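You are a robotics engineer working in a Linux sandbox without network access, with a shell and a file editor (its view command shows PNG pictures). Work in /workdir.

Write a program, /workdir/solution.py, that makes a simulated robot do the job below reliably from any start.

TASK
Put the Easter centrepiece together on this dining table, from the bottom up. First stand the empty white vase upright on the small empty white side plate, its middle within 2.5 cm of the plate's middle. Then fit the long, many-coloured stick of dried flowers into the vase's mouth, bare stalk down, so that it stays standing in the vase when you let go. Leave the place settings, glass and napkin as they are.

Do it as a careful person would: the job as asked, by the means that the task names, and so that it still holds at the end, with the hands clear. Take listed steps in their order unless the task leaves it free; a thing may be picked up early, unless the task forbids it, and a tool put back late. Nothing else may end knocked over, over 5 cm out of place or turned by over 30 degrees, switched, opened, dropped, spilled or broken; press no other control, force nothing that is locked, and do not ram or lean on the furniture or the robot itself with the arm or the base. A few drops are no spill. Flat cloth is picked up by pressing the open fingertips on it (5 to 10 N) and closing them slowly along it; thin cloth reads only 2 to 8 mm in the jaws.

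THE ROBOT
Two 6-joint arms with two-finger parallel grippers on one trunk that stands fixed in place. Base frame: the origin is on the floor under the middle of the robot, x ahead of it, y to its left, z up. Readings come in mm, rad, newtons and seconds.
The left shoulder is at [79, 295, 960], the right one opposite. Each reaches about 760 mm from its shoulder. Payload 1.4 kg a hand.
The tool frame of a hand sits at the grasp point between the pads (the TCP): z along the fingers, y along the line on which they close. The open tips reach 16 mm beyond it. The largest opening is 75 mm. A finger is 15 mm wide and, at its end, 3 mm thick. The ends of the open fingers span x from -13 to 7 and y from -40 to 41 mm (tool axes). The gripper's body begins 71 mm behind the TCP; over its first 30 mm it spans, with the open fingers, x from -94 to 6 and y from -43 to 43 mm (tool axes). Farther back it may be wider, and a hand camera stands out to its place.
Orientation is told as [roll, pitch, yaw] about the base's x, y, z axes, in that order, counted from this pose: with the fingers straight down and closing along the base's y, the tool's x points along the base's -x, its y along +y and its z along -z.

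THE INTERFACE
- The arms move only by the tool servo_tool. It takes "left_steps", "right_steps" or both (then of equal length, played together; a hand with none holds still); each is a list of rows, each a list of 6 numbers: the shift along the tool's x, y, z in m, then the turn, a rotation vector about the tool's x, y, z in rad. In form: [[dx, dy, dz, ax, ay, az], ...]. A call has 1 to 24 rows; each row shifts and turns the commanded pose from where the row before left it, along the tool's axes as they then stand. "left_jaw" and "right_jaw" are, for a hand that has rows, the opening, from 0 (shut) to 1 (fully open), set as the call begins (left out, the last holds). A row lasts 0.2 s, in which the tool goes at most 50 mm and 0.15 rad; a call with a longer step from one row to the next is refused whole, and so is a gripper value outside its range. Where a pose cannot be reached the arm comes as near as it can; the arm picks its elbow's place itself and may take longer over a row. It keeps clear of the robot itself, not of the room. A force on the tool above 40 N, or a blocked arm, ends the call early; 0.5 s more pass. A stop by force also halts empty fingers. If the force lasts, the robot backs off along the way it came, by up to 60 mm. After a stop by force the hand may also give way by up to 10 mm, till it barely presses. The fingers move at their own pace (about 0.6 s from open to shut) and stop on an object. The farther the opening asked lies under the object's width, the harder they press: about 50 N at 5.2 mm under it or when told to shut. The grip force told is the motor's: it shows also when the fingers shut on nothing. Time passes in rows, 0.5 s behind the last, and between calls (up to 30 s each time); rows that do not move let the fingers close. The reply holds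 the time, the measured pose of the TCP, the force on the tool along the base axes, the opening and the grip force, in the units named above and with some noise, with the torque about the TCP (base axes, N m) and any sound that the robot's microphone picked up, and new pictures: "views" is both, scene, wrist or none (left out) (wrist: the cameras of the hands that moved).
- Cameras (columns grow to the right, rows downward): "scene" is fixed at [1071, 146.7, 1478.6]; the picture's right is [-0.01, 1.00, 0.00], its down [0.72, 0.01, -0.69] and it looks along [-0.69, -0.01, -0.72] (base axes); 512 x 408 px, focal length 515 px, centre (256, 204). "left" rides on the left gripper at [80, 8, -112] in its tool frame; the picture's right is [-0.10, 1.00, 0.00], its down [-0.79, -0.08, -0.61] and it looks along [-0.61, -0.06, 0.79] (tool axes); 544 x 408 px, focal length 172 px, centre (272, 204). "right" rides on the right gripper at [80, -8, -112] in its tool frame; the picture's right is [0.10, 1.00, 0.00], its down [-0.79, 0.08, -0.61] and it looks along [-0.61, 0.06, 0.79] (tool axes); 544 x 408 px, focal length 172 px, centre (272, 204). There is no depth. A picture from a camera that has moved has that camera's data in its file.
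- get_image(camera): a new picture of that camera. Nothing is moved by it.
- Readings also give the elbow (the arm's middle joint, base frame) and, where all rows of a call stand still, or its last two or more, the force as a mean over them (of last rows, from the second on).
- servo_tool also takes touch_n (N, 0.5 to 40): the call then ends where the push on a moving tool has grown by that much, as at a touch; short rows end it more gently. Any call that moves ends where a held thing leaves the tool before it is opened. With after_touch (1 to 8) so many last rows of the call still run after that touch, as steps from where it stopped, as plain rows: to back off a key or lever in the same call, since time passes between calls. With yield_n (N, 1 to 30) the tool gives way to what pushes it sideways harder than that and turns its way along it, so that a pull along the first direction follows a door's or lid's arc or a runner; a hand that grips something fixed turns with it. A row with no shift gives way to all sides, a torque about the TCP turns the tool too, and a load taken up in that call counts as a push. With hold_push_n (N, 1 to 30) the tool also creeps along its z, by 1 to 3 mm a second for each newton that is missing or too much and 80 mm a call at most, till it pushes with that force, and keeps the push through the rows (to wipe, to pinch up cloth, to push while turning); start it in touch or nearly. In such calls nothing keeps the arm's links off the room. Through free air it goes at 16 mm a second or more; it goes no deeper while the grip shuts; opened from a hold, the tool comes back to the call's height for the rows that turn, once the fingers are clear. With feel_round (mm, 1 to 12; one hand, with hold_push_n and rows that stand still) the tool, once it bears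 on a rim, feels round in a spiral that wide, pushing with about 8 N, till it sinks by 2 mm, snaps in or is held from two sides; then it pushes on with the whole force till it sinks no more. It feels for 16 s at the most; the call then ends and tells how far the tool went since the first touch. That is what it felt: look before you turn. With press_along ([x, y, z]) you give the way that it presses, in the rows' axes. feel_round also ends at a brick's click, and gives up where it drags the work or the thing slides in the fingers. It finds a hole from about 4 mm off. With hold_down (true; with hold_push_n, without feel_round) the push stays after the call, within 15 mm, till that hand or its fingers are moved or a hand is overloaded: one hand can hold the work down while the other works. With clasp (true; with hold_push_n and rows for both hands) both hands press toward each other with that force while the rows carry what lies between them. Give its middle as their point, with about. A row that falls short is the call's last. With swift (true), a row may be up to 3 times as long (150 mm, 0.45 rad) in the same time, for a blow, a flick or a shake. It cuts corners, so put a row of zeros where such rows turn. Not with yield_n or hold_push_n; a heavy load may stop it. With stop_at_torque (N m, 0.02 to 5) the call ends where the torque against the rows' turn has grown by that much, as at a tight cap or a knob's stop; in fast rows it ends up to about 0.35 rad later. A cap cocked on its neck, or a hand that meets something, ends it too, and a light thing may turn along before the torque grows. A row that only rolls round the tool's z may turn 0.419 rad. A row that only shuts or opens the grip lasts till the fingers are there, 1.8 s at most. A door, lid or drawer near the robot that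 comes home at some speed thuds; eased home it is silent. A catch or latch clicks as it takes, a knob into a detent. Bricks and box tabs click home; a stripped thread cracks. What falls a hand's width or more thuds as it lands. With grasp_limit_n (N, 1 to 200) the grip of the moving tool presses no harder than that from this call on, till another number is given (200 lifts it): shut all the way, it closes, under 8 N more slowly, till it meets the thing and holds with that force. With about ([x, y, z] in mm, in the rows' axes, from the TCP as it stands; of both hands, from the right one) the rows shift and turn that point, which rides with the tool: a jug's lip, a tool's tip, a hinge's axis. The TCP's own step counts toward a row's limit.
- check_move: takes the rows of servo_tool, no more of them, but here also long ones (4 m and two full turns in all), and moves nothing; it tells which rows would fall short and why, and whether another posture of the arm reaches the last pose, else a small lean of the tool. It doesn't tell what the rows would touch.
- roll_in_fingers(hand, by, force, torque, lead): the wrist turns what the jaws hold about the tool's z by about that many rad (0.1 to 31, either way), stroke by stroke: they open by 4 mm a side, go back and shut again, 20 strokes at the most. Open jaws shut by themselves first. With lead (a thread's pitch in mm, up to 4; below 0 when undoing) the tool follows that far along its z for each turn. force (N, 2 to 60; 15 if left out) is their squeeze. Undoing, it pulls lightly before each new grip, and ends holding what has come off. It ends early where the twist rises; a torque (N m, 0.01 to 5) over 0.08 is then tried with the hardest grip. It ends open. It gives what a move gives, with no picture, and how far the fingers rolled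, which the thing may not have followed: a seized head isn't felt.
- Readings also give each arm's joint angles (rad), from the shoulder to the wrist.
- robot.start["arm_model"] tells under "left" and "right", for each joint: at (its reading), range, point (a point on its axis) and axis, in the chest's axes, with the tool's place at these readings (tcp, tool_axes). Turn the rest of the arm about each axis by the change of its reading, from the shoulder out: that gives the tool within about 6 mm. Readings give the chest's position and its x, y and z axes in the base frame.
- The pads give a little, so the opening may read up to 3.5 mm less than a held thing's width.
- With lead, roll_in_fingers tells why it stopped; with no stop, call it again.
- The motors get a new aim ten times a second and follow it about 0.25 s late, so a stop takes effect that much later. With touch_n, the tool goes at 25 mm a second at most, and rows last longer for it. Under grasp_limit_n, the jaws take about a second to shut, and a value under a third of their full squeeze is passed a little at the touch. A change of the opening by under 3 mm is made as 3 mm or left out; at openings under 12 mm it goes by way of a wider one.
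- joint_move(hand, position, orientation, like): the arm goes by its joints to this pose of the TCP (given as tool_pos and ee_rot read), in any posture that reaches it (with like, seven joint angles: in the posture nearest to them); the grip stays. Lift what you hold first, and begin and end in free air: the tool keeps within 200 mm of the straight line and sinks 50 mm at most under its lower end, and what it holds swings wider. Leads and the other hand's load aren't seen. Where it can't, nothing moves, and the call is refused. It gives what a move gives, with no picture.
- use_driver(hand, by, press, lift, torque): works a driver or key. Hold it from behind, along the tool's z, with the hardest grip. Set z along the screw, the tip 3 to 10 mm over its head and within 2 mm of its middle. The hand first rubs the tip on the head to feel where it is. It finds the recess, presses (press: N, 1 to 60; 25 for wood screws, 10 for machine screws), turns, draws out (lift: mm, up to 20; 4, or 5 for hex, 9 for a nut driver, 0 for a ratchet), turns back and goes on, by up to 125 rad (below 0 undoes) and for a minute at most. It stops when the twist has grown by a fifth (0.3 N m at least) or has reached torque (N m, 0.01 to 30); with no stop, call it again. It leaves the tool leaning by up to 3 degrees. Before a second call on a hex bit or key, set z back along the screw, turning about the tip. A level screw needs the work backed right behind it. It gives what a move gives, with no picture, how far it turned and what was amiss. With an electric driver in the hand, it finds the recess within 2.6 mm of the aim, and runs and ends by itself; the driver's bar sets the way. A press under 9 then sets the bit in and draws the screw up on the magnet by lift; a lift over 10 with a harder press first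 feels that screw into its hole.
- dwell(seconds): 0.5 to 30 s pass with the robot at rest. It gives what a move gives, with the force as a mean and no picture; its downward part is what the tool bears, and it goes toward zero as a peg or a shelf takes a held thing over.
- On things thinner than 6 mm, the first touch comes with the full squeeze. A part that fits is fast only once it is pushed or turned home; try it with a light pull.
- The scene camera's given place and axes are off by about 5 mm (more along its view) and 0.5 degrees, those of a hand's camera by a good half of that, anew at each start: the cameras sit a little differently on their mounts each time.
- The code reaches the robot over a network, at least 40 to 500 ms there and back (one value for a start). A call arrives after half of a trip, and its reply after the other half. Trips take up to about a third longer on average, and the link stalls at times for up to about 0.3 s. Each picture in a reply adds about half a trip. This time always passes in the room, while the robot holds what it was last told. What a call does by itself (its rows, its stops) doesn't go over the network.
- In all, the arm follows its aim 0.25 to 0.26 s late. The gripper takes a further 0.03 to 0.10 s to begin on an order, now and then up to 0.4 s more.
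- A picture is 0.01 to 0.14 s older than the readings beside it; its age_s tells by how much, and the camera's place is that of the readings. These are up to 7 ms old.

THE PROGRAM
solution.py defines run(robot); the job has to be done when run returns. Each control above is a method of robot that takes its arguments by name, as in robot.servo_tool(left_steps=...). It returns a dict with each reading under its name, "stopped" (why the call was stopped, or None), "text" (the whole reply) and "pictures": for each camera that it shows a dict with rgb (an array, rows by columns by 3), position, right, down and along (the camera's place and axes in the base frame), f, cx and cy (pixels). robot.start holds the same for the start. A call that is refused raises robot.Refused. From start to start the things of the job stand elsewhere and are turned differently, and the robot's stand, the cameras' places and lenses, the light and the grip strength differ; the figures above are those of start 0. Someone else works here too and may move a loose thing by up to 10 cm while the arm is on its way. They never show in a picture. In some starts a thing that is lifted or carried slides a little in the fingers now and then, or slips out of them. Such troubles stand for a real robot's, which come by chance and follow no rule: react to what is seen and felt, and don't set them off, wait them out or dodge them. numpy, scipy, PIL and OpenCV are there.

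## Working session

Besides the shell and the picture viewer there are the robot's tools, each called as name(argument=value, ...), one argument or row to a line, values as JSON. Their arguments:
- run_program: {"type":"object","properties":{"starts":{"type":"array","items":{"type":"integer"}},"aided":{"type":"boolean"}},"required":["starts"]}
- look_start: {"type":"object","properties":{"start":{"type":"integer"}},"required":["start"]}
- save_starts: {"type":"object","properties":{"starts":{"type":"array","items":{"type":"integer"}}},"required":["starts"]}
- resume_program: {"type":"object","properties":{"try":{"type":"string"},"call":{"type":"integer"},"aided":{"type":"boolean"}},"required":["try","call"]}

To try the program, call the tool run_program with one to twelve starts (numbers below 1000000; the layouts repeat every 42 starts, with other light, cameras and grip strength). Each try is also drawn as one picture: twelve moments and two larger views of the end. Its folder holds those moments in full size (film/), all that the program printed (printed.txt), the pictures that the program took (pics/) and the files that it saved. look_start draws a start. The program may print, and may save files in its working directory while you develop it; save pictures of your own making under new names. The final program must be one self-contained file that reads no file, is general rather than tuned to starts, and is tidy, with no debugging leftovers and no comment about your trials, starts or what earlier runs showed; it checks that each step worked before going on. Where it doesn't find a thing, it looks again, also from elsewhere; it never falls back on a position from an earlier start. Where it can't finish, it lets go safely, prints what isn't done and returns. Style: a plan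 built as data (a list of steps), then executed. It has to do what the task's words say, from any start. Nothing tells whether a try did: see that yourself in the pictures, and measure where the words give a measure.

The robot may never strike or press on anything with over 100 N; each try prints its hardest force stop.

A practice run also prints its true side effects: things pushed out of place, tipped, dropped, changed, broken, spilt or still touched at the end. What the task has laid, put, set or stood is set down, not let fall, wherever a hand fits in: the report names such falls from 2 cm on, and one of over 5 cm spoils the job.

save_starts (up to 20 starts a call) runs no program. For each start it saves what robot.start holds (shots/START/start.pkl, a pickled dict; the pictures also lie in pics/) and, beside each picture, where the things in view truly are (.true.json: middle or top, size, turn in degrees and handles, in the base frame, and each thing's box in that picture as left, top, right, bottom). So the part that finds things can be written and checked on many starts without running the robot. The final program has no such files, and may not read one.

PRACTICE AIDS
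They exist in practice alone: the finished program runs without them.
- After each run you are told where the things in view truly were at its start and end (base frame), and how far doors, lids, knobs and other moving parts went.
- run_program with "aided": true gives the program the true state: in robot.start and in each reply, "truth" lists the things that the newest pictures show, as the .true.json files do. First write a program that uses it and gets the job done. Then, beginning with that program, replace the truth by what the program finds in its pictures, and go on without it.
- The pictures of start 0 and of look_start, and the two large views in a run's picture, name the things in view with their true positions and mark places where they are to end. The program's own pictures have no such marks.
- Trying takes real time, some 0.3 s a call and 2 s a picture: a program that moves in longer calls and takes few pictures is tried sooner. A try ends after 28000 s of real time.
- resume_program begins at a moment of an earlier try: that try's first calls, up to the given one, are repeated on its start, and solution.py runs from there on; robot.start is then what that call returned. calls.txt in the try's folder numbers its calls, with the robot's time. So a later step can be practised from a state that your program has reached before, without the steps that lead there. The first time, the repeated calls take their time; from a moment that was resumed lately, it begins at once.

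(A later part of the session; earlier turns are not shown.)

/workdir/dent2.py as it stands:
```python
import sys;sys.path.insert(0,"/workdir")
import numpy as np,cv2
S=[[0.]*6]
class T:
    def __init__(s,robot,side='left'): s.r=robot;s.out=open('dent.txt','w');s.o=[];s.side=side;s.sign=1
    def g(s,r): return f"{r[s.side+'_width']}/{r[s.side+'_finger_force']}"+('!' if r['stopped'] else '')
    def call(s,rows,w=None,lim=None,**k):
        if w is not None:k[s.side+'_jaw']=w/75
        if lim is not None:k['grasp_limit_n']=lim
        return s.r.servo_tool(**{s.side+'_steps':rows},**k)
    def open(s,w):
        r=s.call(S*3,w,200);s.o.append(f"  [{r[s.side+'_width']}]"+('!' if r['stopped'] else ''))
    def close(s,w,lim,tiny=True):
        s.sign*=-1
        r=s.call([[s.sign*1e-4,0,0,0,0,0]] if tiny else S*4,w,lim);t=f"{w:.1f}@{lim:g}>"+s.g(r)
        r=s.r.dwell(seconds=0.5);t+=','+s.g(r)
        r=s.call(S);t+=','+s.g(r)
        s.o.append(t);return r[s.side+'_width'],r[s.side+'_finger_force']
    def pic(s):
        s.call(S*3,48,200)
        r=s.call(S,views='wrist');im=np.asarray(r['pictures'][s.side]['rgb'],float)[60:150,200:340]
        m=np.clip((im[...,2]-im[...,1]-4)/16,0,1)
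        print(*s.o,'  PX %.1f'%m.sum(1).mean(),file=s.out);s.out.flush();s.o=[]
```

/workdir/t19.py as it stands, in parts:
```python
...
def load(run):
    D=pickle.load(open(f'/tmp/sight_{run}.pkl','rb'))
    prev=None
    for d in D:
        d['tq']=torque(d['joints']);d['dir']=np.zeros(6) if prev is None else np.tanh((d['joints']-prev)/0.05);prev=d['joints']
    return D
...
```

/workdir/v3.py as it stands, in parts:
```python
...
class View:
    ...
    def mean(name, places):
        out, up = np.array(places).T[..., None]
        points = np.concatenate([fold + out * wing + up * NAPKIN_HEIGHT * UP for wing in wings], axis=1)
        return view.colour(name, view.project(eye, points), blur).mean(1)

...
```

```bash
cd /workdir && for r in runs/059* runs/060*; do echo "== $r"; cat $r/dent.txt | sed 's/0.0@1>//g'; done
```

```text
== runs/059_start119
  PX 20.1
  [39.8] 28.1/1.3,27.9/0.9,27.9/0.7   [43.9] 25.5/2.9,25.5/3.1,25.5/2.6   [36.4] 27.8/1.2,27.8/0.7,27.8/1.0   [43.8] 27.9/1.3,27.9/0.7,27.9/1.0   [37.9] 25.5/2.9,25.5/3.6,25.5/2.9   [38.5] 27.0/2.3,27.0/1.7,27.0/1.7   [42.9] 28.2/0.7,28.2/0.7,28.2/1.0   [39.1] 27.4/0.9,27.4/1.5,27.4/1.6   PX 24.3
  [40.4] 28.6/0.4,24.4/5.1,24.4/5.2   [35.5] 27.0/2.7,26.8/1.3,26.8/1.4   [41.9] 27.1/1.1,27.1/1.7,27.1/1.4   [40.2] 28.3/0.7,28.3/1.0,28.3/0.7   [38.2] 26.2/5.2,25.9/2.9,25.9/2.9   [41.9] 27.1/1.9,27.1/1.9,27.1/0.9   [38.2] 27.6/11.6,25.8/2.6,25.8/3.2   [38.9] 25.1/6.7,24.6/5.1,24.6/5.5   PX 23.2
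  [36.6] 26.8/1.7,26.8/1.3,26.8/2.1   [38.9] 27.1/1.4,27.1/1.6,27.1/1.3   [37.2] 28.3/0.9,28.3/0.5,28.3/1.1   [37.4] 27.4/1.6,27.4/1.8,27.4/1.8   [41.5] 27.1/1.3,26.8/1.1,26.8/1.4   [37.9] 24.6/6.1,24.4/5.0,24.4/5.0   [39.4] 26.4/4.4,25.9/2.1,25.9/2.9   [43.9] 25.6/3.2,25.6/3.4,25.6/3.5   PX 23.8
  [43.6] 27.8/1.2,27.8/1.0,27.8/1.0   [41.9] 27.1/1.7,27.1/1.7,27.1/2.1   [40.2] 28.3/0.5,28.3/1.2,28.3/0.1   [37.4] 28.5/0.7,28.5/0.8,28.5/0.6   [36.4] 27.8/0.7,27.8/0.8,27.8/1.4   [43.6] 27.9/1.0,27.9/1.1,27.9/1.2   [39.9] 27.1/1.8,27.1/2.0,27.1/0.9   [36.1] 27.4/1.7,27.4/1.2,27.4/1.2   PX 24.8
  [40.4] 27.6/1.3,27.6/1.2,27.6/1.3   [41.5] 28.6/0.1,24.3/4.7,24.3/5.7   [40.4] 27.4/1.3,27.4/1.1,27.4/1.4   [43.5] 28.6/0.9,24.4/5.6,24.4/5.2   [35.5] 28.6/0.7,23.6/1.9,22.1/5.1   [40.0] 25.2/1.5,25.2/1.2,25.2/1.1   [39.1] 24.8/2.1,24.8/1.5,24.8/2.4   [35.7] 24.1/7.5,23.6/3.7,23.6/3.5   PX 21.4
  [40.5] 25.6/0.7,25.6/0.8,25.6/1.2   [42.8] 26.8/0.6,22.1/3.9,22.1/4.9   [40.0] 25.2/1.2,25.2/1.4,25.2/1.7   [37.2] 24.4/1.8,24.4/1.9,24.4/1.5   [42.4] 24.8/1.7,24.8/1.6,24.8/1.6   [39.8] 25.1/0.8,25.1/1.5,25.1/1.3   [40.0] 25.3/1.0,25.3/1.3,25.3/1.4   [41.2] 22.6/7.1,22.2/5.2,22.2/5.5   PX 22.3
  [36.1] 24.6/1.7,24.6/2.1,24.6/1.6   [42.6] 24.9/1.4,24.9/1.2,24.9/1.2   [40.9] 25.9/0.0,20.8/14.7,20.4/5.3   [42.4] 26.8/0.8,26.7/1.4,26.7/1.5   [36.8] 27.9/0.6,22.3/1.5,22.3/1.3   [42.3] 22.6/0.6,22.6/1.2,22.6/0.5   [36.6] 21.4/3.1,13.9/0.0,0.0/11.8!   [36.0] 0.0/0.1,0.0/0.0,0.0/0.0   PX 8.7
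  [42.8] 0.0/42.6,0.0/42.6,0.0/42.5   [42.4] 0.0/41.7,0.0/42.0,0.0/42.0   [43.4] 0.0/25.1,0.0/25.7,0.0/25.4   [39.0] 0.0/10.5,0.0/10.1,0.0/10.3   [37.9] 0.0/8.4,0.0/8.4,0.0/9.2   [34.9] 0.0/10.5,0.0/10.0,0.0/10.7   [40.6] 0.0/18.1,0.0/17.9,0.0/18.0   [41.2] 0.0/3.2,0.0/3.6,0.0/3.3   PX 11.2
== runs/060_start101
  PX 42.4
  [40.0] 27.0/3.2,27.0/2.9,27.0/2.9   [44.0] 29.2/1.2,29.2/1.0,29.2/0.9   [36.2] 29.4/0.3,29.4/1.3,29.4/0.9   [43.4] 26.5/3.6,26.5/3.5,26.5/3.8   [37.6] 28.7/1.2,28.9/1.8,28.9/1.6   [38.9] 29.1/1.4,29.1/0.7,29.1/1.3   [42.2] 29.2/1.3,29.2/1.1,29.2/1.0   [38.2] 29.4/1.1,29.4/0.7,29.4/0.8   PX 42.0
  [40.5] 28.7/1.4,28.7/0.8,28.7/1.6   [35.7] 28.9/0.5,29.1/1.3,29.1/1.5   [42.0] 29.1/1.1,29.2/1.2,29.2/1.2   [40.1] 27.0/3.0,27.0/2.7,27.0/3.2   [38.1] 27.0/2.8,27.0/3.0,27.0/3.3   [42.2] 30.3/0.3,26.7/3.2,26.7/3.6   [37.7] 28.9/1.0,28.9/1.1,28.9/2.3   [38.9] 30.1/0.9,27.5/7.9,25.5/5.6   PX 41.5
  [36.6] 28.1/7.0,27.2/2.8,27.2/2.3   [38.2] 29.4/0.7,29.4/1.0,29.4/1.3   [36.4] 29.6/0.8,29.6/0.8,29.6/1.1   [37.6] 28.7/0.8,28.7/1.4,28.7/1.6   [41.8] 29.9/0.6,29.9/0.3,29.9/0.5   [38.1] 26.9/3.7,26.9/3.1,26.9/3.0   [38.9] 26.5/3.4,26.5/3.5,26.5/3.8   [43.5] 28.7/1.2,28.7/1.7,28.7/2.0   PX 41.8
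  [43.9] 29.1/1.1,29.1/1.4,29.1/1.5   [41.1] 29.2/0.7,29.2/0.9,29.2/1.1   [40.3] 28.6/1.1,28.6/1.5,28.6/1.4   [37.6] 28.7/1.3,28.9/1.3,28.9/2.0   [36.9] 26.9/3.4,26.9/3.1,26.9/3.2   [43.9] 26.9/2.9,26.9/3.0,26.9/3.2   [40.0] 29.9/1.0,29.9/0.1,29.9/0.8   [36.0] 30.1/0.7,30.1/0.4,30.1/0.3   PX 41.7
  [40.1] 30.3/0.7,25.2/5.7,24.8/4.0   [41.8] 29.1/0.7,24.7/5.0,24.7/4.5   [40.6] 27.9/1.4,27.9/1.3,27.9/1.0   [42.8] 28.1/0.8,28.1/0.7,28.1/1.1   [35.0] 28.2/0.4,28.2/0.2,28.2/0.5   [39.3] 27.5/1.5,27.5/1.8,27.5/1.4   [39.4] 27.0/7.2,26.2/3.0,26.2/2.2   [35.0] 27.0/9.4,25.7/3.1,25.7/3.8   PX 39.7
  [40.6] 27.9/1.1,27.9/0.9,27.9/1.2   [42.8] 28.1/0.6,28.1/0.7,28.1/1.1   [40.1] 28.2/0.6,28.2/0.9,28.2/1.3   [37.2] 27.5/1.2,27.5/1.5,27.5/1.4   [42.5] 27.7/1.1,27.7/1.7,27.7/1.4   [39.8] 27.9/1.0,27.9/1.1,27.9/0.9   [40.0] 28.1/0.4,28.1/0.8,28.1/1.3   [42.2] 27.0/9.3,25.8/3.0,25.8/3.1   PX 39.0
  [36.7] 27.9/1.3,27.9/1.1,27.9/0.7   [41.8] 26.4/6.6,25.7/3.2,25.7/3.0   [41.7] 24.5/5.3,24.3/5.6,24.3/5.2   [42.3] 27.5/1.2,27.5/1.7,27.5/1.6   [36.6] 27.9/1.4,27.9/1.2,27.9/1.4   [41.8] 28.9/0.4,28.1/0.9,28.1/0.0   [37.1] 28.2/1.0,26.5/1.4,26.7/1.5   [35.7] 27.0/1.2,27.0/1.9,27.0/1.5   PX 37.3
  [43.2] 27.4/1.6,27.4/1.2,27.4/1.4   [42.3] 27.5/1.0,27.5/0.6,27.5/1.2   [42.7] 27.9/1.3,27.9/1.5,27.9/1.0   [38.8] 27.2/1.1,27.2/1.4,27.2/1.4   [37.2] 27.4/1.1,27.4/1.2,27.4/1.1   [35.4] 26.9/6.7,26.0/2.6,26.0/2.9   [41.0] 27.7/13.2,25.7/3.7,25.7/3.7   [41.7] 27.0/1.6,27.0/1.5,27.0/1.6   PX 37.8
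```

```bash
cd /workdir && cat > solution.py <<'EOF'
import sys;sys.path.insert(0,"/workdir")
from dent2 import *
def run(robot):
    t=T(robot);t.pic();rng=np.random.default_rng(1)
    w=28.0 if robot.start['left_tool_pos'][0]>540 and robot.start['clock']>300 else 26.8
    for j in range(6):
        for k in range(8):
            t.open(rng.uniform(35,44));t.close(w,7.5)
        t.pic()
EOF
```

```text
(no output)
```

resume_program(
  try="046_start119",
  call=44,
)

```text
start 119: the program ran to its end; ended at 414 s after 206 calls; force stops 0; side effects: easter palm broken; picture: runs/061_start119/film.png
truly, at the start (base frame, mm): vase middle [635.0, 243.0, 820.0], turned -50.0 degrees; side plate middle [453.0, -28.0, 768.0], turned 135.0 degrees; dried flower palm middle [394.0, 47.0, 775.0], turned -135.0 degrees; vase top [635.0, 243.0, 766.0], turned -50.0 degrees; boiled egg half middle [360.0, 344.0, 777.0], turned 39.0 degrees; soup plate middle [346.0, 357.0, 784.0], turned 126.0 degrees; tall glass middle [317.0, 111.0, 828.0], turned 135.0 degrees; folded daffodil napkin middle [338.0, 80.0, 837.0], turned -133.0 degrees; glass charger plate middle [346.0, 361.0, 770.0], turned -154.0 degrees; sausage slice middle [351.0, 388.0, 773.0], turned 135.0 degrees; soup spoon middle [171.0, 258.0, 766.0], turned -42.0 degrees; fork middle [455.0, 534.0, 766.0], turned -48.0 degrees; fork middle [647.0, -226.0, 766.0], turned 137.0 degrees
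truly, at the end (base frame, mm): vase middle [455.0, -32.0, 824.0], turned -80.0 degrees; side plate middle [453.0, -28.0, 768.0], turned 135.0 degrees; dried flower palm middle [395.0, 44.0, 775.0], turned -135.0 degrees; folded daffodil napkin middle [338.0, 80.0, 837.0], turned -133.0 degrees; tall glass middle [317.0, 111.0, 828.0], turned 135.0 degrees; boiled egg half middle [360.0, 344.0, 777.0], turned 39.0 degrees; soup spoon middle [171.0, 258.0, 766.0], turned -42.0 degrees; soup plate middle [346.0, 357.0, 784.0], turned 126.0 degrees; glass charger plate middle [346.0, 361.0, 770.0], turned -154.0 degrees; sausage slice middle [351.0, 388.0, 773.0], turned 135.0 degrees; fork middle [647.0, -226.0, 766.0], turned 137.0 degrees; sausage slice middle [759.0, -22.0, 773.0], turned 135.0 degrees; glass charger plate middle [757.0, -50.0, 770.0], turned 118.0 degrees; soup plate middle [758.0, -49.0, 784.0], turned -70.0 degrees; boiled egg half middle [771.0, -65.0, 777.0], turned 43.0 degrees; fork middle [455.0, 534.0, 766.0], turned -48.0 degrees
```

resume_program(
  try="043_start101",
  call=124,
)

```text
start 101: the program ran to its end; ended at 579 s after 206 calls; force stops 0; side effects: easter palm broken; picture: runs/062_start101/film.png
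truly, at the start (base frame, mm): vase middle [633.0, 170.0, 820.0], turned 55.0 degrees; side plate middle [488.0, -64.0, 768.0], turned 135.0 degrees; dried flower palm middle [429.0, 12.0, 775.0], turned -135.0 degrees; tall glass middle [352.0, 76.0, 828.0], turned 135.0 degrees; soup spoon middle [206.0, 223.0, 766.0], turned -42.0 degrees; folded daffodil napkin middle [374.0, 45.0, 837.0], turned -133.0 degrees; boiled egg half middle [395.0, 309.0, 777.0], turned 39.0 degrees; soup plate middle [382.0, 322.0, 784.0], turned 126.0 degrees; glass charger plate middle [382.0, 325.0, 770.0], turned -154.0 degrees; sausage slice middle [386.0, 353.0, 773.0], turned 135.0 degrees; fork middle [490.0, 498.0, 766.0], turned -48.0 degrees
truly, at the end (base frame, mm): vase middle [490.0, -64.0, 824.0], turned 57.0 degrees; side plate middle [486.0, -63.0, 768.0], turned 135.0 degrees; dried flower palm middle [599.0, 164.0, 775.0], turned -137.0 degrees; folded daffodil napkin middle [372.0, 44.0, 837.0], turned -133.0 degrees; tall glass middle [352.0, 76.0, 828.0], turned 135.0 degrees; boiled egg half middle [395.0, 309.0, 777.0], turned 39.0 degrees; soup plate middle [382.0, 322.0, 784.0], turned 126.0 degrees; glass charger plate middle [382.0, 325.0, 770.0], turned -154.0 degrees; sausage slice middle [386.0, 353.0, 773.0], turned 135.0 degrees; sausage slice middle [794.0, -57.0, 773.0], turned 135.0 degrees; glass charger plate middle [792.0, -85.0, 770.0], turned 118.0 degrees; soup plate middle [793.0, -84.0, 784.0], turned -70.0 degrees; fork middle [682.0, -262.0, 766.0], turned 137.0 degrees; boiled egg half middle [806.0, -100.0, 777.0], turned 43.0 degrees; fork middle [490.0, 498.0, 766.0], turned -48.0 degrees; soup spoon middle [206.0, 223.0,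 766.0], turned -42.0 degrees
```

```bash
cd /workdir && for r in runs/061* runs/062*; do echo "== $r"; grep -o "2[0-9.]*@7.5" $r/dent.txt | head -1; cat $r/dent.txt | sed 's/2[0-9.]*@7.5>//g'; done
```

```text
== runs/061_start119
26.8@7.5
  PX 20.1
  [39.8] 26.2/4.9,25.8/2.9,25.8/2.5!   [43.8] 26.6/2.1!,26.6/2.2,26.6/1.6   [36.6] 25.8/2.8!,25.8/2.5,25.8/2.6   [43.8] 26.7/2.2!,26.7/1.6,26.7/2.0   [37.6] 26.6/1.8!,26.6/2.5,26.6/1.5   [38.5] 27.1/1.9,27.0/2.2,27.0/1.5   [42.0] 26.8/10.2,25.5/2.9,25.5/3.7!   [38.5] 27.1/1.9,27.0/1.8,27.0/1.9   PX 23.8
  [40.0] 25.9/2.6!,25.9/2.9,25.9/2.3   [34.9] 26.8/2.4,26.8/1.6,26.8/2.4!   [41.9] 26.6/1.9!,26.6/2.4,26.6/2.0   [39.6] 25.9/3.0!,25.9/3.0,25.9/2.8   [37.9] 26.7/1.9!,26.7/2.1,26.7/2.1   [41.7] 27.0/2.4,27.1/1.8,27.1/2.2   [38.1] 26.8/1.8!,26.8/1.8,26.8/2.2   [38.9] 27.4/2.5,27.0/14.1,27.0/0.1!   PX 20.8
  [36.0] 27.0/0.1,27.0/0.0,27.0/0.1   [39.0] 26.1/0.3,25.9/0.1,25.9/0.3   [37.0] 28.1/0.1,28.1/0.2,28.1/0.0   [37.0] 28.1/0.1,28.1/0.1,28.1/0.0   [42.1] 26.4/0.3,26.4/0.5,26.4/0.2   [37.4] 28.3/0.2,28.3/0.0,28.3/0.0   [39.4] 27.4/0.1,27.4/0.1,27.4/0.1   [43.4] 28.5/0.1,28.5/0.1,28.5/0.1   PX 20.0
  [43.5] 25.8/0.8,25.6/0.2,25.6/0.4   [41.7] 26.8/0.0,26.8/0.1,26.8/0.0   [39.8] 27.9/0.1,27.9/0.1,27.9/0.0   [37.9] 26.6/0.4,26.6/0.4,26.6/0.1   [36.4] 27.8/0.1,27.8/0.1,27.8/0.1   [43.6] 25.8/0.2,25.8/0.3,25.8/0.2   [39.8] 28.1/0.1,28.1/0.2,28.1/0.0   [36.0] 27.1/0.1,27.1/0.1,27.1/0.0   PX 21.4
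  [41.1] 26.7/0.0,26.7/0.5,26.7/0.3   [41.7] 26.7/0.4,26.7/0.3,26.7/0.1   [40.6] 25.8/0.6,25.8/1.0,25.8/1.1   [43.8] 25.9/0.2,25.8/0.0,25.8/0.1   [34.8] 26.4/0.6,26.4/0.3,26.4/0.3   [39.4] 26.6/0.2,26.6/0.6,26.6/0.9   [39.4] 26.6/0.1,26.6/0.3,26.6/0.1   [35.5] 26.7/0.1,26.7/0.0,26.7/0.1   PX 18.9
  [40.6] 27.8/0.0,27.8/0.0,27.8/0.1   [42.8] 28.3/0.0,28.3/0.0,28.3/0.1   [40.4] 28.5/0.1,28.5/0.0,28.5/0.0   [37.5] 28.5/0.1,28.5/0.0,28.5/0.0   [42.4] 27.4/0.0,27.4/0.0,27.4/0.2   [39.4] 27.6/0.0,27.6/0.0,27.6/0.1   [39.6] 28.1/0.0,28.1/0.1,28.1/0.2   [42.1] 27.8/0.1,27.8/0.0,27.8/0.1   PX 20.5
== runs/062_start101
28.0@7.5
  PX 42.4
  [40.0] 26.5/3.8!,26.5/3.3,26.5/3.9   [43.5] 26.5/3.4!,26.7/3.5,26.7/2.9   [36.7] 26.5/3.4!,26.5/3.7,26.5/3.3   [43.5] 26.9/3.1!,26.9/2.8,26.9/3.1   [37.9] 27.9/7.1,27.0/3.2,27.0/2.8   [38.9] 27.9/2.7,27.9/2.6,27.9/2.0!   [42.8] 26.5/4.1!,26.5/3.6,26.5/3.4   [38.4] 27.4/2.1,27.4/2.4,27.4/2.6   PX 42.0
  [40.5] 26.5/3.1!,26.5/4.3,26.5/3.0   [35.5] 27.5/2.6,27.5/2.0,27.5/2.7   [41.5] 27.0/5.4,26.7/3.2,26.7/3.7!   [39.8] 26.5/3.9!,26.5/3.1,26.5/3.9   [37.6] 26.9/3.1!,26.9/3.4,26.9/3.1   [41.8] 27.9/2.2!,28.2/0.0,28.2/0.0   [37.2] 27.4/0.5,27.4/0.2,27.4/0.2   [39.3] 27.4/0.1,27.4/0.1,27.4/0.1   PX 36.0
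  [36.4] 27.4/0.2,27.4/0.1,27.4/0.0   [38.4] 29.4/0.1,29.4/0.1,29.4/0.1   [36.4] 29.4/0.1,29.4/0.1,29.4/0.1   [37.4] 27.4/0.1,27.4/0.1,27.4/0.0   [41.5] 29.6/0.0,29.6/0.1,29.6/0.1   [37.6] 28.7/0.0,28.7/0.1,28.7/0.1   [39.8] 27.9/0.1,27.9/0.0,27.9/0.1   [43.9] 27.9/0.0,27.9/0.0,27.9/0.0   PX 36.0
  [43.9] 28.9/0.1,28.9/0.0,28.9/0.0   [41.8] 27.0/0.9,27.0/0.3,27.0/0.5   [40.0] 28.2/0.0,28.2/0.0,28.2/0.2   [37.2] 28.9/0.0,28.9/0.1,28.9/0.1   [36.9] 27.9/0.0,27.9/0.0,27.9/0.1   [43.9] 29.2/0.0,29.2/0.1,29.2/0.1   [39.3] 27.5/0.0,27.5/0.1,27.5/0.0   [36.6] 29.6/0.0,29.6/0.0,29.6/0.0   PX 35.9
  [40.5] 28.6/0.1,28.6/0.1,28.6/0.1   [41.7] 29.6/0.0,29.6/0.0,29.6/0.0   [40.6] 29.2/0.1,29.2/0.1,29.2/0.0   [43.4] 28.2/0.1,28.2/0.1,28.2/0.1   [35.4] 29.2/0.0,29.2/0.1,29.2/0.1   [39.3] 29.2/0.0,29.2/0.0,29.2/0.1   [39.3] 27.4/0.3,27.4/0.1,27.4/0.4   [35.4] 29.6/0.0,29.6/0.0,29.6/0.0   PX 35.7
  [40.6] 27.5/0.1,27.5/0.0,27.5/0.1   [42.7] 29.6/0.0,29.6/0.0,29.6/0.0   [40.6] 28.7/0.0,28.7/0.0,28.7/0.1   [37.7] 28.7/0.2,28.7/0.1,28.7/0.1   [42.8] 26.9/0.3,26.9/0.6,26.9/0.3   [40.0] 27.9/0.0,27.9/0.1,27.9/0.1   [40.0] 28.6/0.0,28.6/0.0,28.6/0.0   [41.7] 29.6/0.1,29.6/0.1,29.6/0.1   PX 35.6
```

```bash
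cd /workdir && cat > dent3.py <<'EOF'
import sys,pickle;sys.path.insert(0,"/workdir")
from dent2 import *
def series(robot,limits,n=150,seed=1,lo=35,hi=48,rows=1):
    t=T(robot);rng=np.random.default_rng(seed);log=[]
    for k in range(n):
        L=limits[k%len(limits)];o=rng.uniform(lo,hi);r=t.call(S*3,o,200);c0=r['clock'];tr=[]
        t.sign*=-1
        r=t.call([[t.sign*1e-4,0,0,0,0,0]]+S*(rows-1),0,L);tr.append((r['clock']-c0,r['left_width'],r['left_finger_force']))
        for j in range(3):
            r=t.call(S);tr.append((r['clock']-c0,r['left_width'],r['left_finger_force']))
        log.append((L,o,tr));pickle.dump(log,open('series.pkl','wb'))
        if tr[-1][1]<19: break
    t.call(S*3,48,200)
EOF
cat > ser.py <<'EOF'
import sys,pickle,glob,numpy as np
for run in sys.argv[1:]:
    log=pickle.load(open(glob.glob(f'runs/{run}*/series.pkl')[0],'rb'))
    c=np.array([tr[-1][1]+np.mean([x[2] for x in tr[-2:]])/1.26 for L,o,tr in log])
    F=np.array([np.mean([x[2] for x in tr[-2:]]) for L,o,tr in log]);Ls=np.array([l[0] for l in log])
    print(run,len(log),'times',np.round([x[0] for x in log[0][2]],2))
    print(' c:',*['%.1f'%np.median(c[k:k+6]) for k in range(0,len(c),6)])
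    for L in sorted(set(Ls)): print(' L',L,'n',(Ls==L).sum(),'F hist 0..8',np.histogram(F[Ls==L],np.arange(0,9.1,1))[0])
    for k in range(1,len(c)):
        before=np.median(c[max(0,k-3):k]);after=np.median(c[k:k+3])
        if before-after>0.9 and c[k-1]-c[k]>0.5 or F[k]>6.3: print('  ',k,'L',log[k][0],'o %.1f'%log[k][1],'%.1f->%.1f'%(before,after),*[f'{w}/{f}' for _,w,f in log[k][2]])
EOF
cat > solution.py <<'EOF'
import sys;sys.path.insert(0,"/workdir")
from dent3 import *
def run(robot): series(robot,[2.5],120,2)
EOF
```

```text
(no output)
```

resume_program(
  try="046_start119",
  call=44,
)

```text
start 119: the program ran to its end; ended at 313 s after 136 calls; force stops 0; side effects: easter palm broken; picture: runs/063_start119/film.png
truly, at the start (base frame, mm): vase middle [635.0, 243.0, 820.0], turned -50.0 degrees; side plate middle [453.0, -28.0, 768.0], turned 135.0 degrees; dried flower palm middle [394.0, 47.0, 775.0], turned -135.0 degrees; vase top [635.0, 243.0, 766.0], turned -50.0 degrees; boiled egg half middle [360.0, 344.0, 777.0], turned 39.0 degrees; soup plate middle [346.0, 357.0, 784.0], turned 126.0 degrees; tall glass middle [317.0, 111.0, 828.0], turned 135.0 degrees; folded daffodil napkin middle [338.0, 80.0, 837.0], turned -133.0 degrees; glass charger plate middle [346.0, 361.0, 770.0], turned -154.0 degrees; sausage slice middle [351.0, 388.0, 773.0], turned 135.0 degrees; soup spoon middle [171.0, 258.0, 766.0], turned -42.0 degrees; fork middle [455.0, 534.0, 766.0], turned -48.0 degrees; fork middle [647.0, -226.0, 766.0], turned 137.0 degrees
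truly, at the end (base frame, mm): vase middle [455.0, -34.0, 824.0], turned -79.0 degrees; side plate middle [454.0, -30.0, 768.0], turned 136.0 degrees; dried flower palm middle [393.0, 37.0, 772.0], turned -145.0 degrees; folded daffodil napkin middle [338.0, 80.0, 837.0], turned -133.0 degrees; tall glass middle [317.0, 111.0, 828.0], turned 135.0 degrees; boiled egg half middle [360.0, 344.0, 777.0], turned 39.0 degrees; soup plate middle [346.0, 357.0, 784.0], turned 126.0 degrees; soup spoon middle [171.0, 258.0, 766.0], turned -42.0 degrees; glass charger plate middle [346.0, 361.0, 770.0], turned -154.0 degrees; sausage slice middle [351.0, 388.0, 773.0], turned 135.0 degrees; fork middle [647.0, -226.0, 766.0], turned 137.0 degrees; sausage slice middle [759.0, -22.0, 773.0], turned 135.0 degrees; glass charger plate middle [757.0, -50.0, 770.0], turned 118.0 degrees; soup plate middle [758.0, -49.0, 784.0], turned -70.0 degrees; boiled egg half middle [771.0, -65.0, 777.0], turned 43.0 degrees; fork middle [455.0, 534.0, 766.0], turned -48.0 degrees
```

resume_program(
  try="043_start101",
  call=124,
)

```text
start 101: the program ran to its end; ended at 853 s after 421 calls; force stops 0; side effects: easter palm broken; picture: runs/064_start101/film.png
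truly, at the start (base frame, mm): vase middle [633.0, 170.0, 820.0], turned 55.0 degrees; side plate middle [488.0, -64.0, 768.0], turned 135.0 degrees; dried flower palm middle [429.0, 12.0, 775.0], turned -135.0 degrees; tall glass middle [352.0, 76.0, 828.0], turned 135.0 degrees; soup spoon middle [206.0, 223.0, 766.0], turned -42.0 degrees; folded daffodil napkin middle [374.0, 45.0, 837.0], turned -133.0 degrees; boiled egg half middle [395.0, 309.0, 777.0], turned 39.0 degrees; soup plate middle [382.0, 322.0, 784.0], turned 126.0 degrees; glass charger plate middle [382.0, 325.0, 770.0], turned -154.0 degrees; sausage slice middle [386.0, 353.0, 773.0], turned 135.0 degrees; fork middle [490.0, 498.0, 766.0], turned -48.0 degrees
truly, at the end (base frame, mm): vase middle [490.0, -64.0, 824.0], turned 57.0 degrees; side plate middle [486.0, -63.0, 768.0], turned 135.0 degrees; dried flower palm middle [615.0, 156.0, 771.0], turned -138.0 degrees; folded daffodil napkin middle [372.0, 44.0, 837.0], turned -133.0 degrees; tall glass middle [352.0, 76.0, 828.0], turned 135.0 degrees; boiled egg half middle [395.0, 309.0, 777.0], turned 39.0 degrees; soup plate middle [382.0, 322.0, 784.0], turned 126.0 degrees; glass charger plate middle [382.0, 325.0, 770.0], turned -154.0 degrees; sausage slice middle [386.0, 353.0, 773.0], turned 135.0 degrees; sausage slice middle [794.0, -57.0, 773.0], turned 135.0 degrees; soup plate middle [793.0, -84.0, 784.0], turned -70.0 degrees; glass charger plate middle [792.0, -85.0, 770.0], turned 118.0 degrees; fork middle [682.0, -262.0, 766.0], turned 137.0 degrees; boiled egg half middle [806.0, -100.0, 777.0], turned 43.0 degrees; fork middle [490.0, 498.0, 766.0], turned -48.0 degrees; soup spoon middle [206.0, 223.0,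 766.0], turned -42.0 degrees
```

```bash
cd /workdir && python3 ser.py 063 064
```

```text
063 27 times [1.8 2.9 3.9 5. ]
 c: 27.5 27.4 26.4 27.3 24.7
 L 2.5 n 27 F hist 0..8 [0 1 8 4 4 5 4 0 0]
   2 L 2.5 o 45.6 27.5->27.3 26.6/1.3 22.9/6.5 22.9/6.8 22.9/6.1
   5 L 2.5 o 44.5 27.3->28.0 23.6/7.4 23.2/6.3 23.2/6.6 23.2/6.4
   8 L 2.5 o 38.6 28.0->26.9 22.9/7.8 22.3/5.8 22.3/5.7 22.3/5.8
   9 L 2.5 o 43.5 27.9->26.4 24.1/16.8 20.8/6.9 20.8/6.6 20.8/6.6
   13 L 2.5 o 43.7 27.0->25.8 24.1/3.6 24.1/2.6 24.1/2.3 24.1/2.0
   16 L 2.5 o 47.6 25.8->27.1 26.6/0.8 22.9/6.3 22.9/6.5 22.9/6.5
   17 L 2.5 o 43.9 27.3->25.7 23.8/3.3 23.7/2.1 23.7/2.1 23.7/2.9
   23 L 2.5 o 45.1 27.8->26.6 24.8/5.8 24.1/2.8 24.1/3.5 24.1/2.8
   25 L 2.5 o 47.0 27.6->21.5 26.6/1.4 20.2/6.0 20.2/5.4 20.2/6.0
   26 L 2.5 o 41.1 26.6->18.4 20.4/2.8 0.0/23.0 0.0/22.9 0.0/23.4
064 84 times [1.5 2.5 3.4 4.4]
 c: 29.4 29.5 29.2 28.8 28.9 29.0 28.9 25.2 24.6 23.9 24.1 24.5 23.7 23.5
 L 2.5 n 84 F hist 0..8 [ 1 14  9 17 22  6 11  4  0]
   37 L 2.5 o 42.7 29.0->29.1 28.1/1.1 24.5/6.9 24.5/7.5 24.5/6.7
   41 L 2.5 o 43.0 28.8->25.4 23.6/14.2 19.9/4.2 20.1/6.7 20.1/6.6
   42 L 2.5 o 45.8 28.7->25.4 19.7/5.3 20.1/7.4 20.1/7.1 20.1/6.9
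   43 L 2.5 o 41.5 25.7->25.4 23.5/2.0 18.9/15.3 19.7/7.3 19.7/7.1
   45 L 2.5 o 39.4 25.4->24.9 20.2/7.7 20.1/7.0 20.1/7.4 20.1/6.8
   46 L 2.5 o 41.8 25.4->24.9 23.1/1.8 19.7/6.5 19.7/6.4 19.7/6.8
   48 L 2.5 o 36.3 24.9->24.8 23.1/1.3 19.7/6.1 19.7/6.9 19.7/6.6
   49 L 2.5 o 35.5 24.9->24.8 18.7/14.9 19.7/6.4 19.7/6.4 19.7/6.4
   67 L 2.5 o 40.9 24.3->24.6 23.3/1.4 19.0/6.0 19.4/6.9 19.4/6.3
   68 L 2.5 o 41.4 24.4->24.6 22.8/1.3 19.4/5.7 19.4/7.0 19.4/6.5
   69 L 2.5 o 43.1 24.6->24.1 19.6/9.3 19.6/6.9 19.6/6.3 19.6/6.4
   70 L 2.5 o 41.6 24.6->23.7 21.4/9.5 20.4/4.2 20.4/4.0 20.4/4.2
   82 L 2.5 o 47.1 23.6->12.2 22.3/1.8 22.3/1.5 22.3/1.4 22.3/1.2
   83 L 2.5 o 45.2 23.6->1.1 18.0/1.8 0.5/0.1 0.7/0.5 0.7/0.6
```

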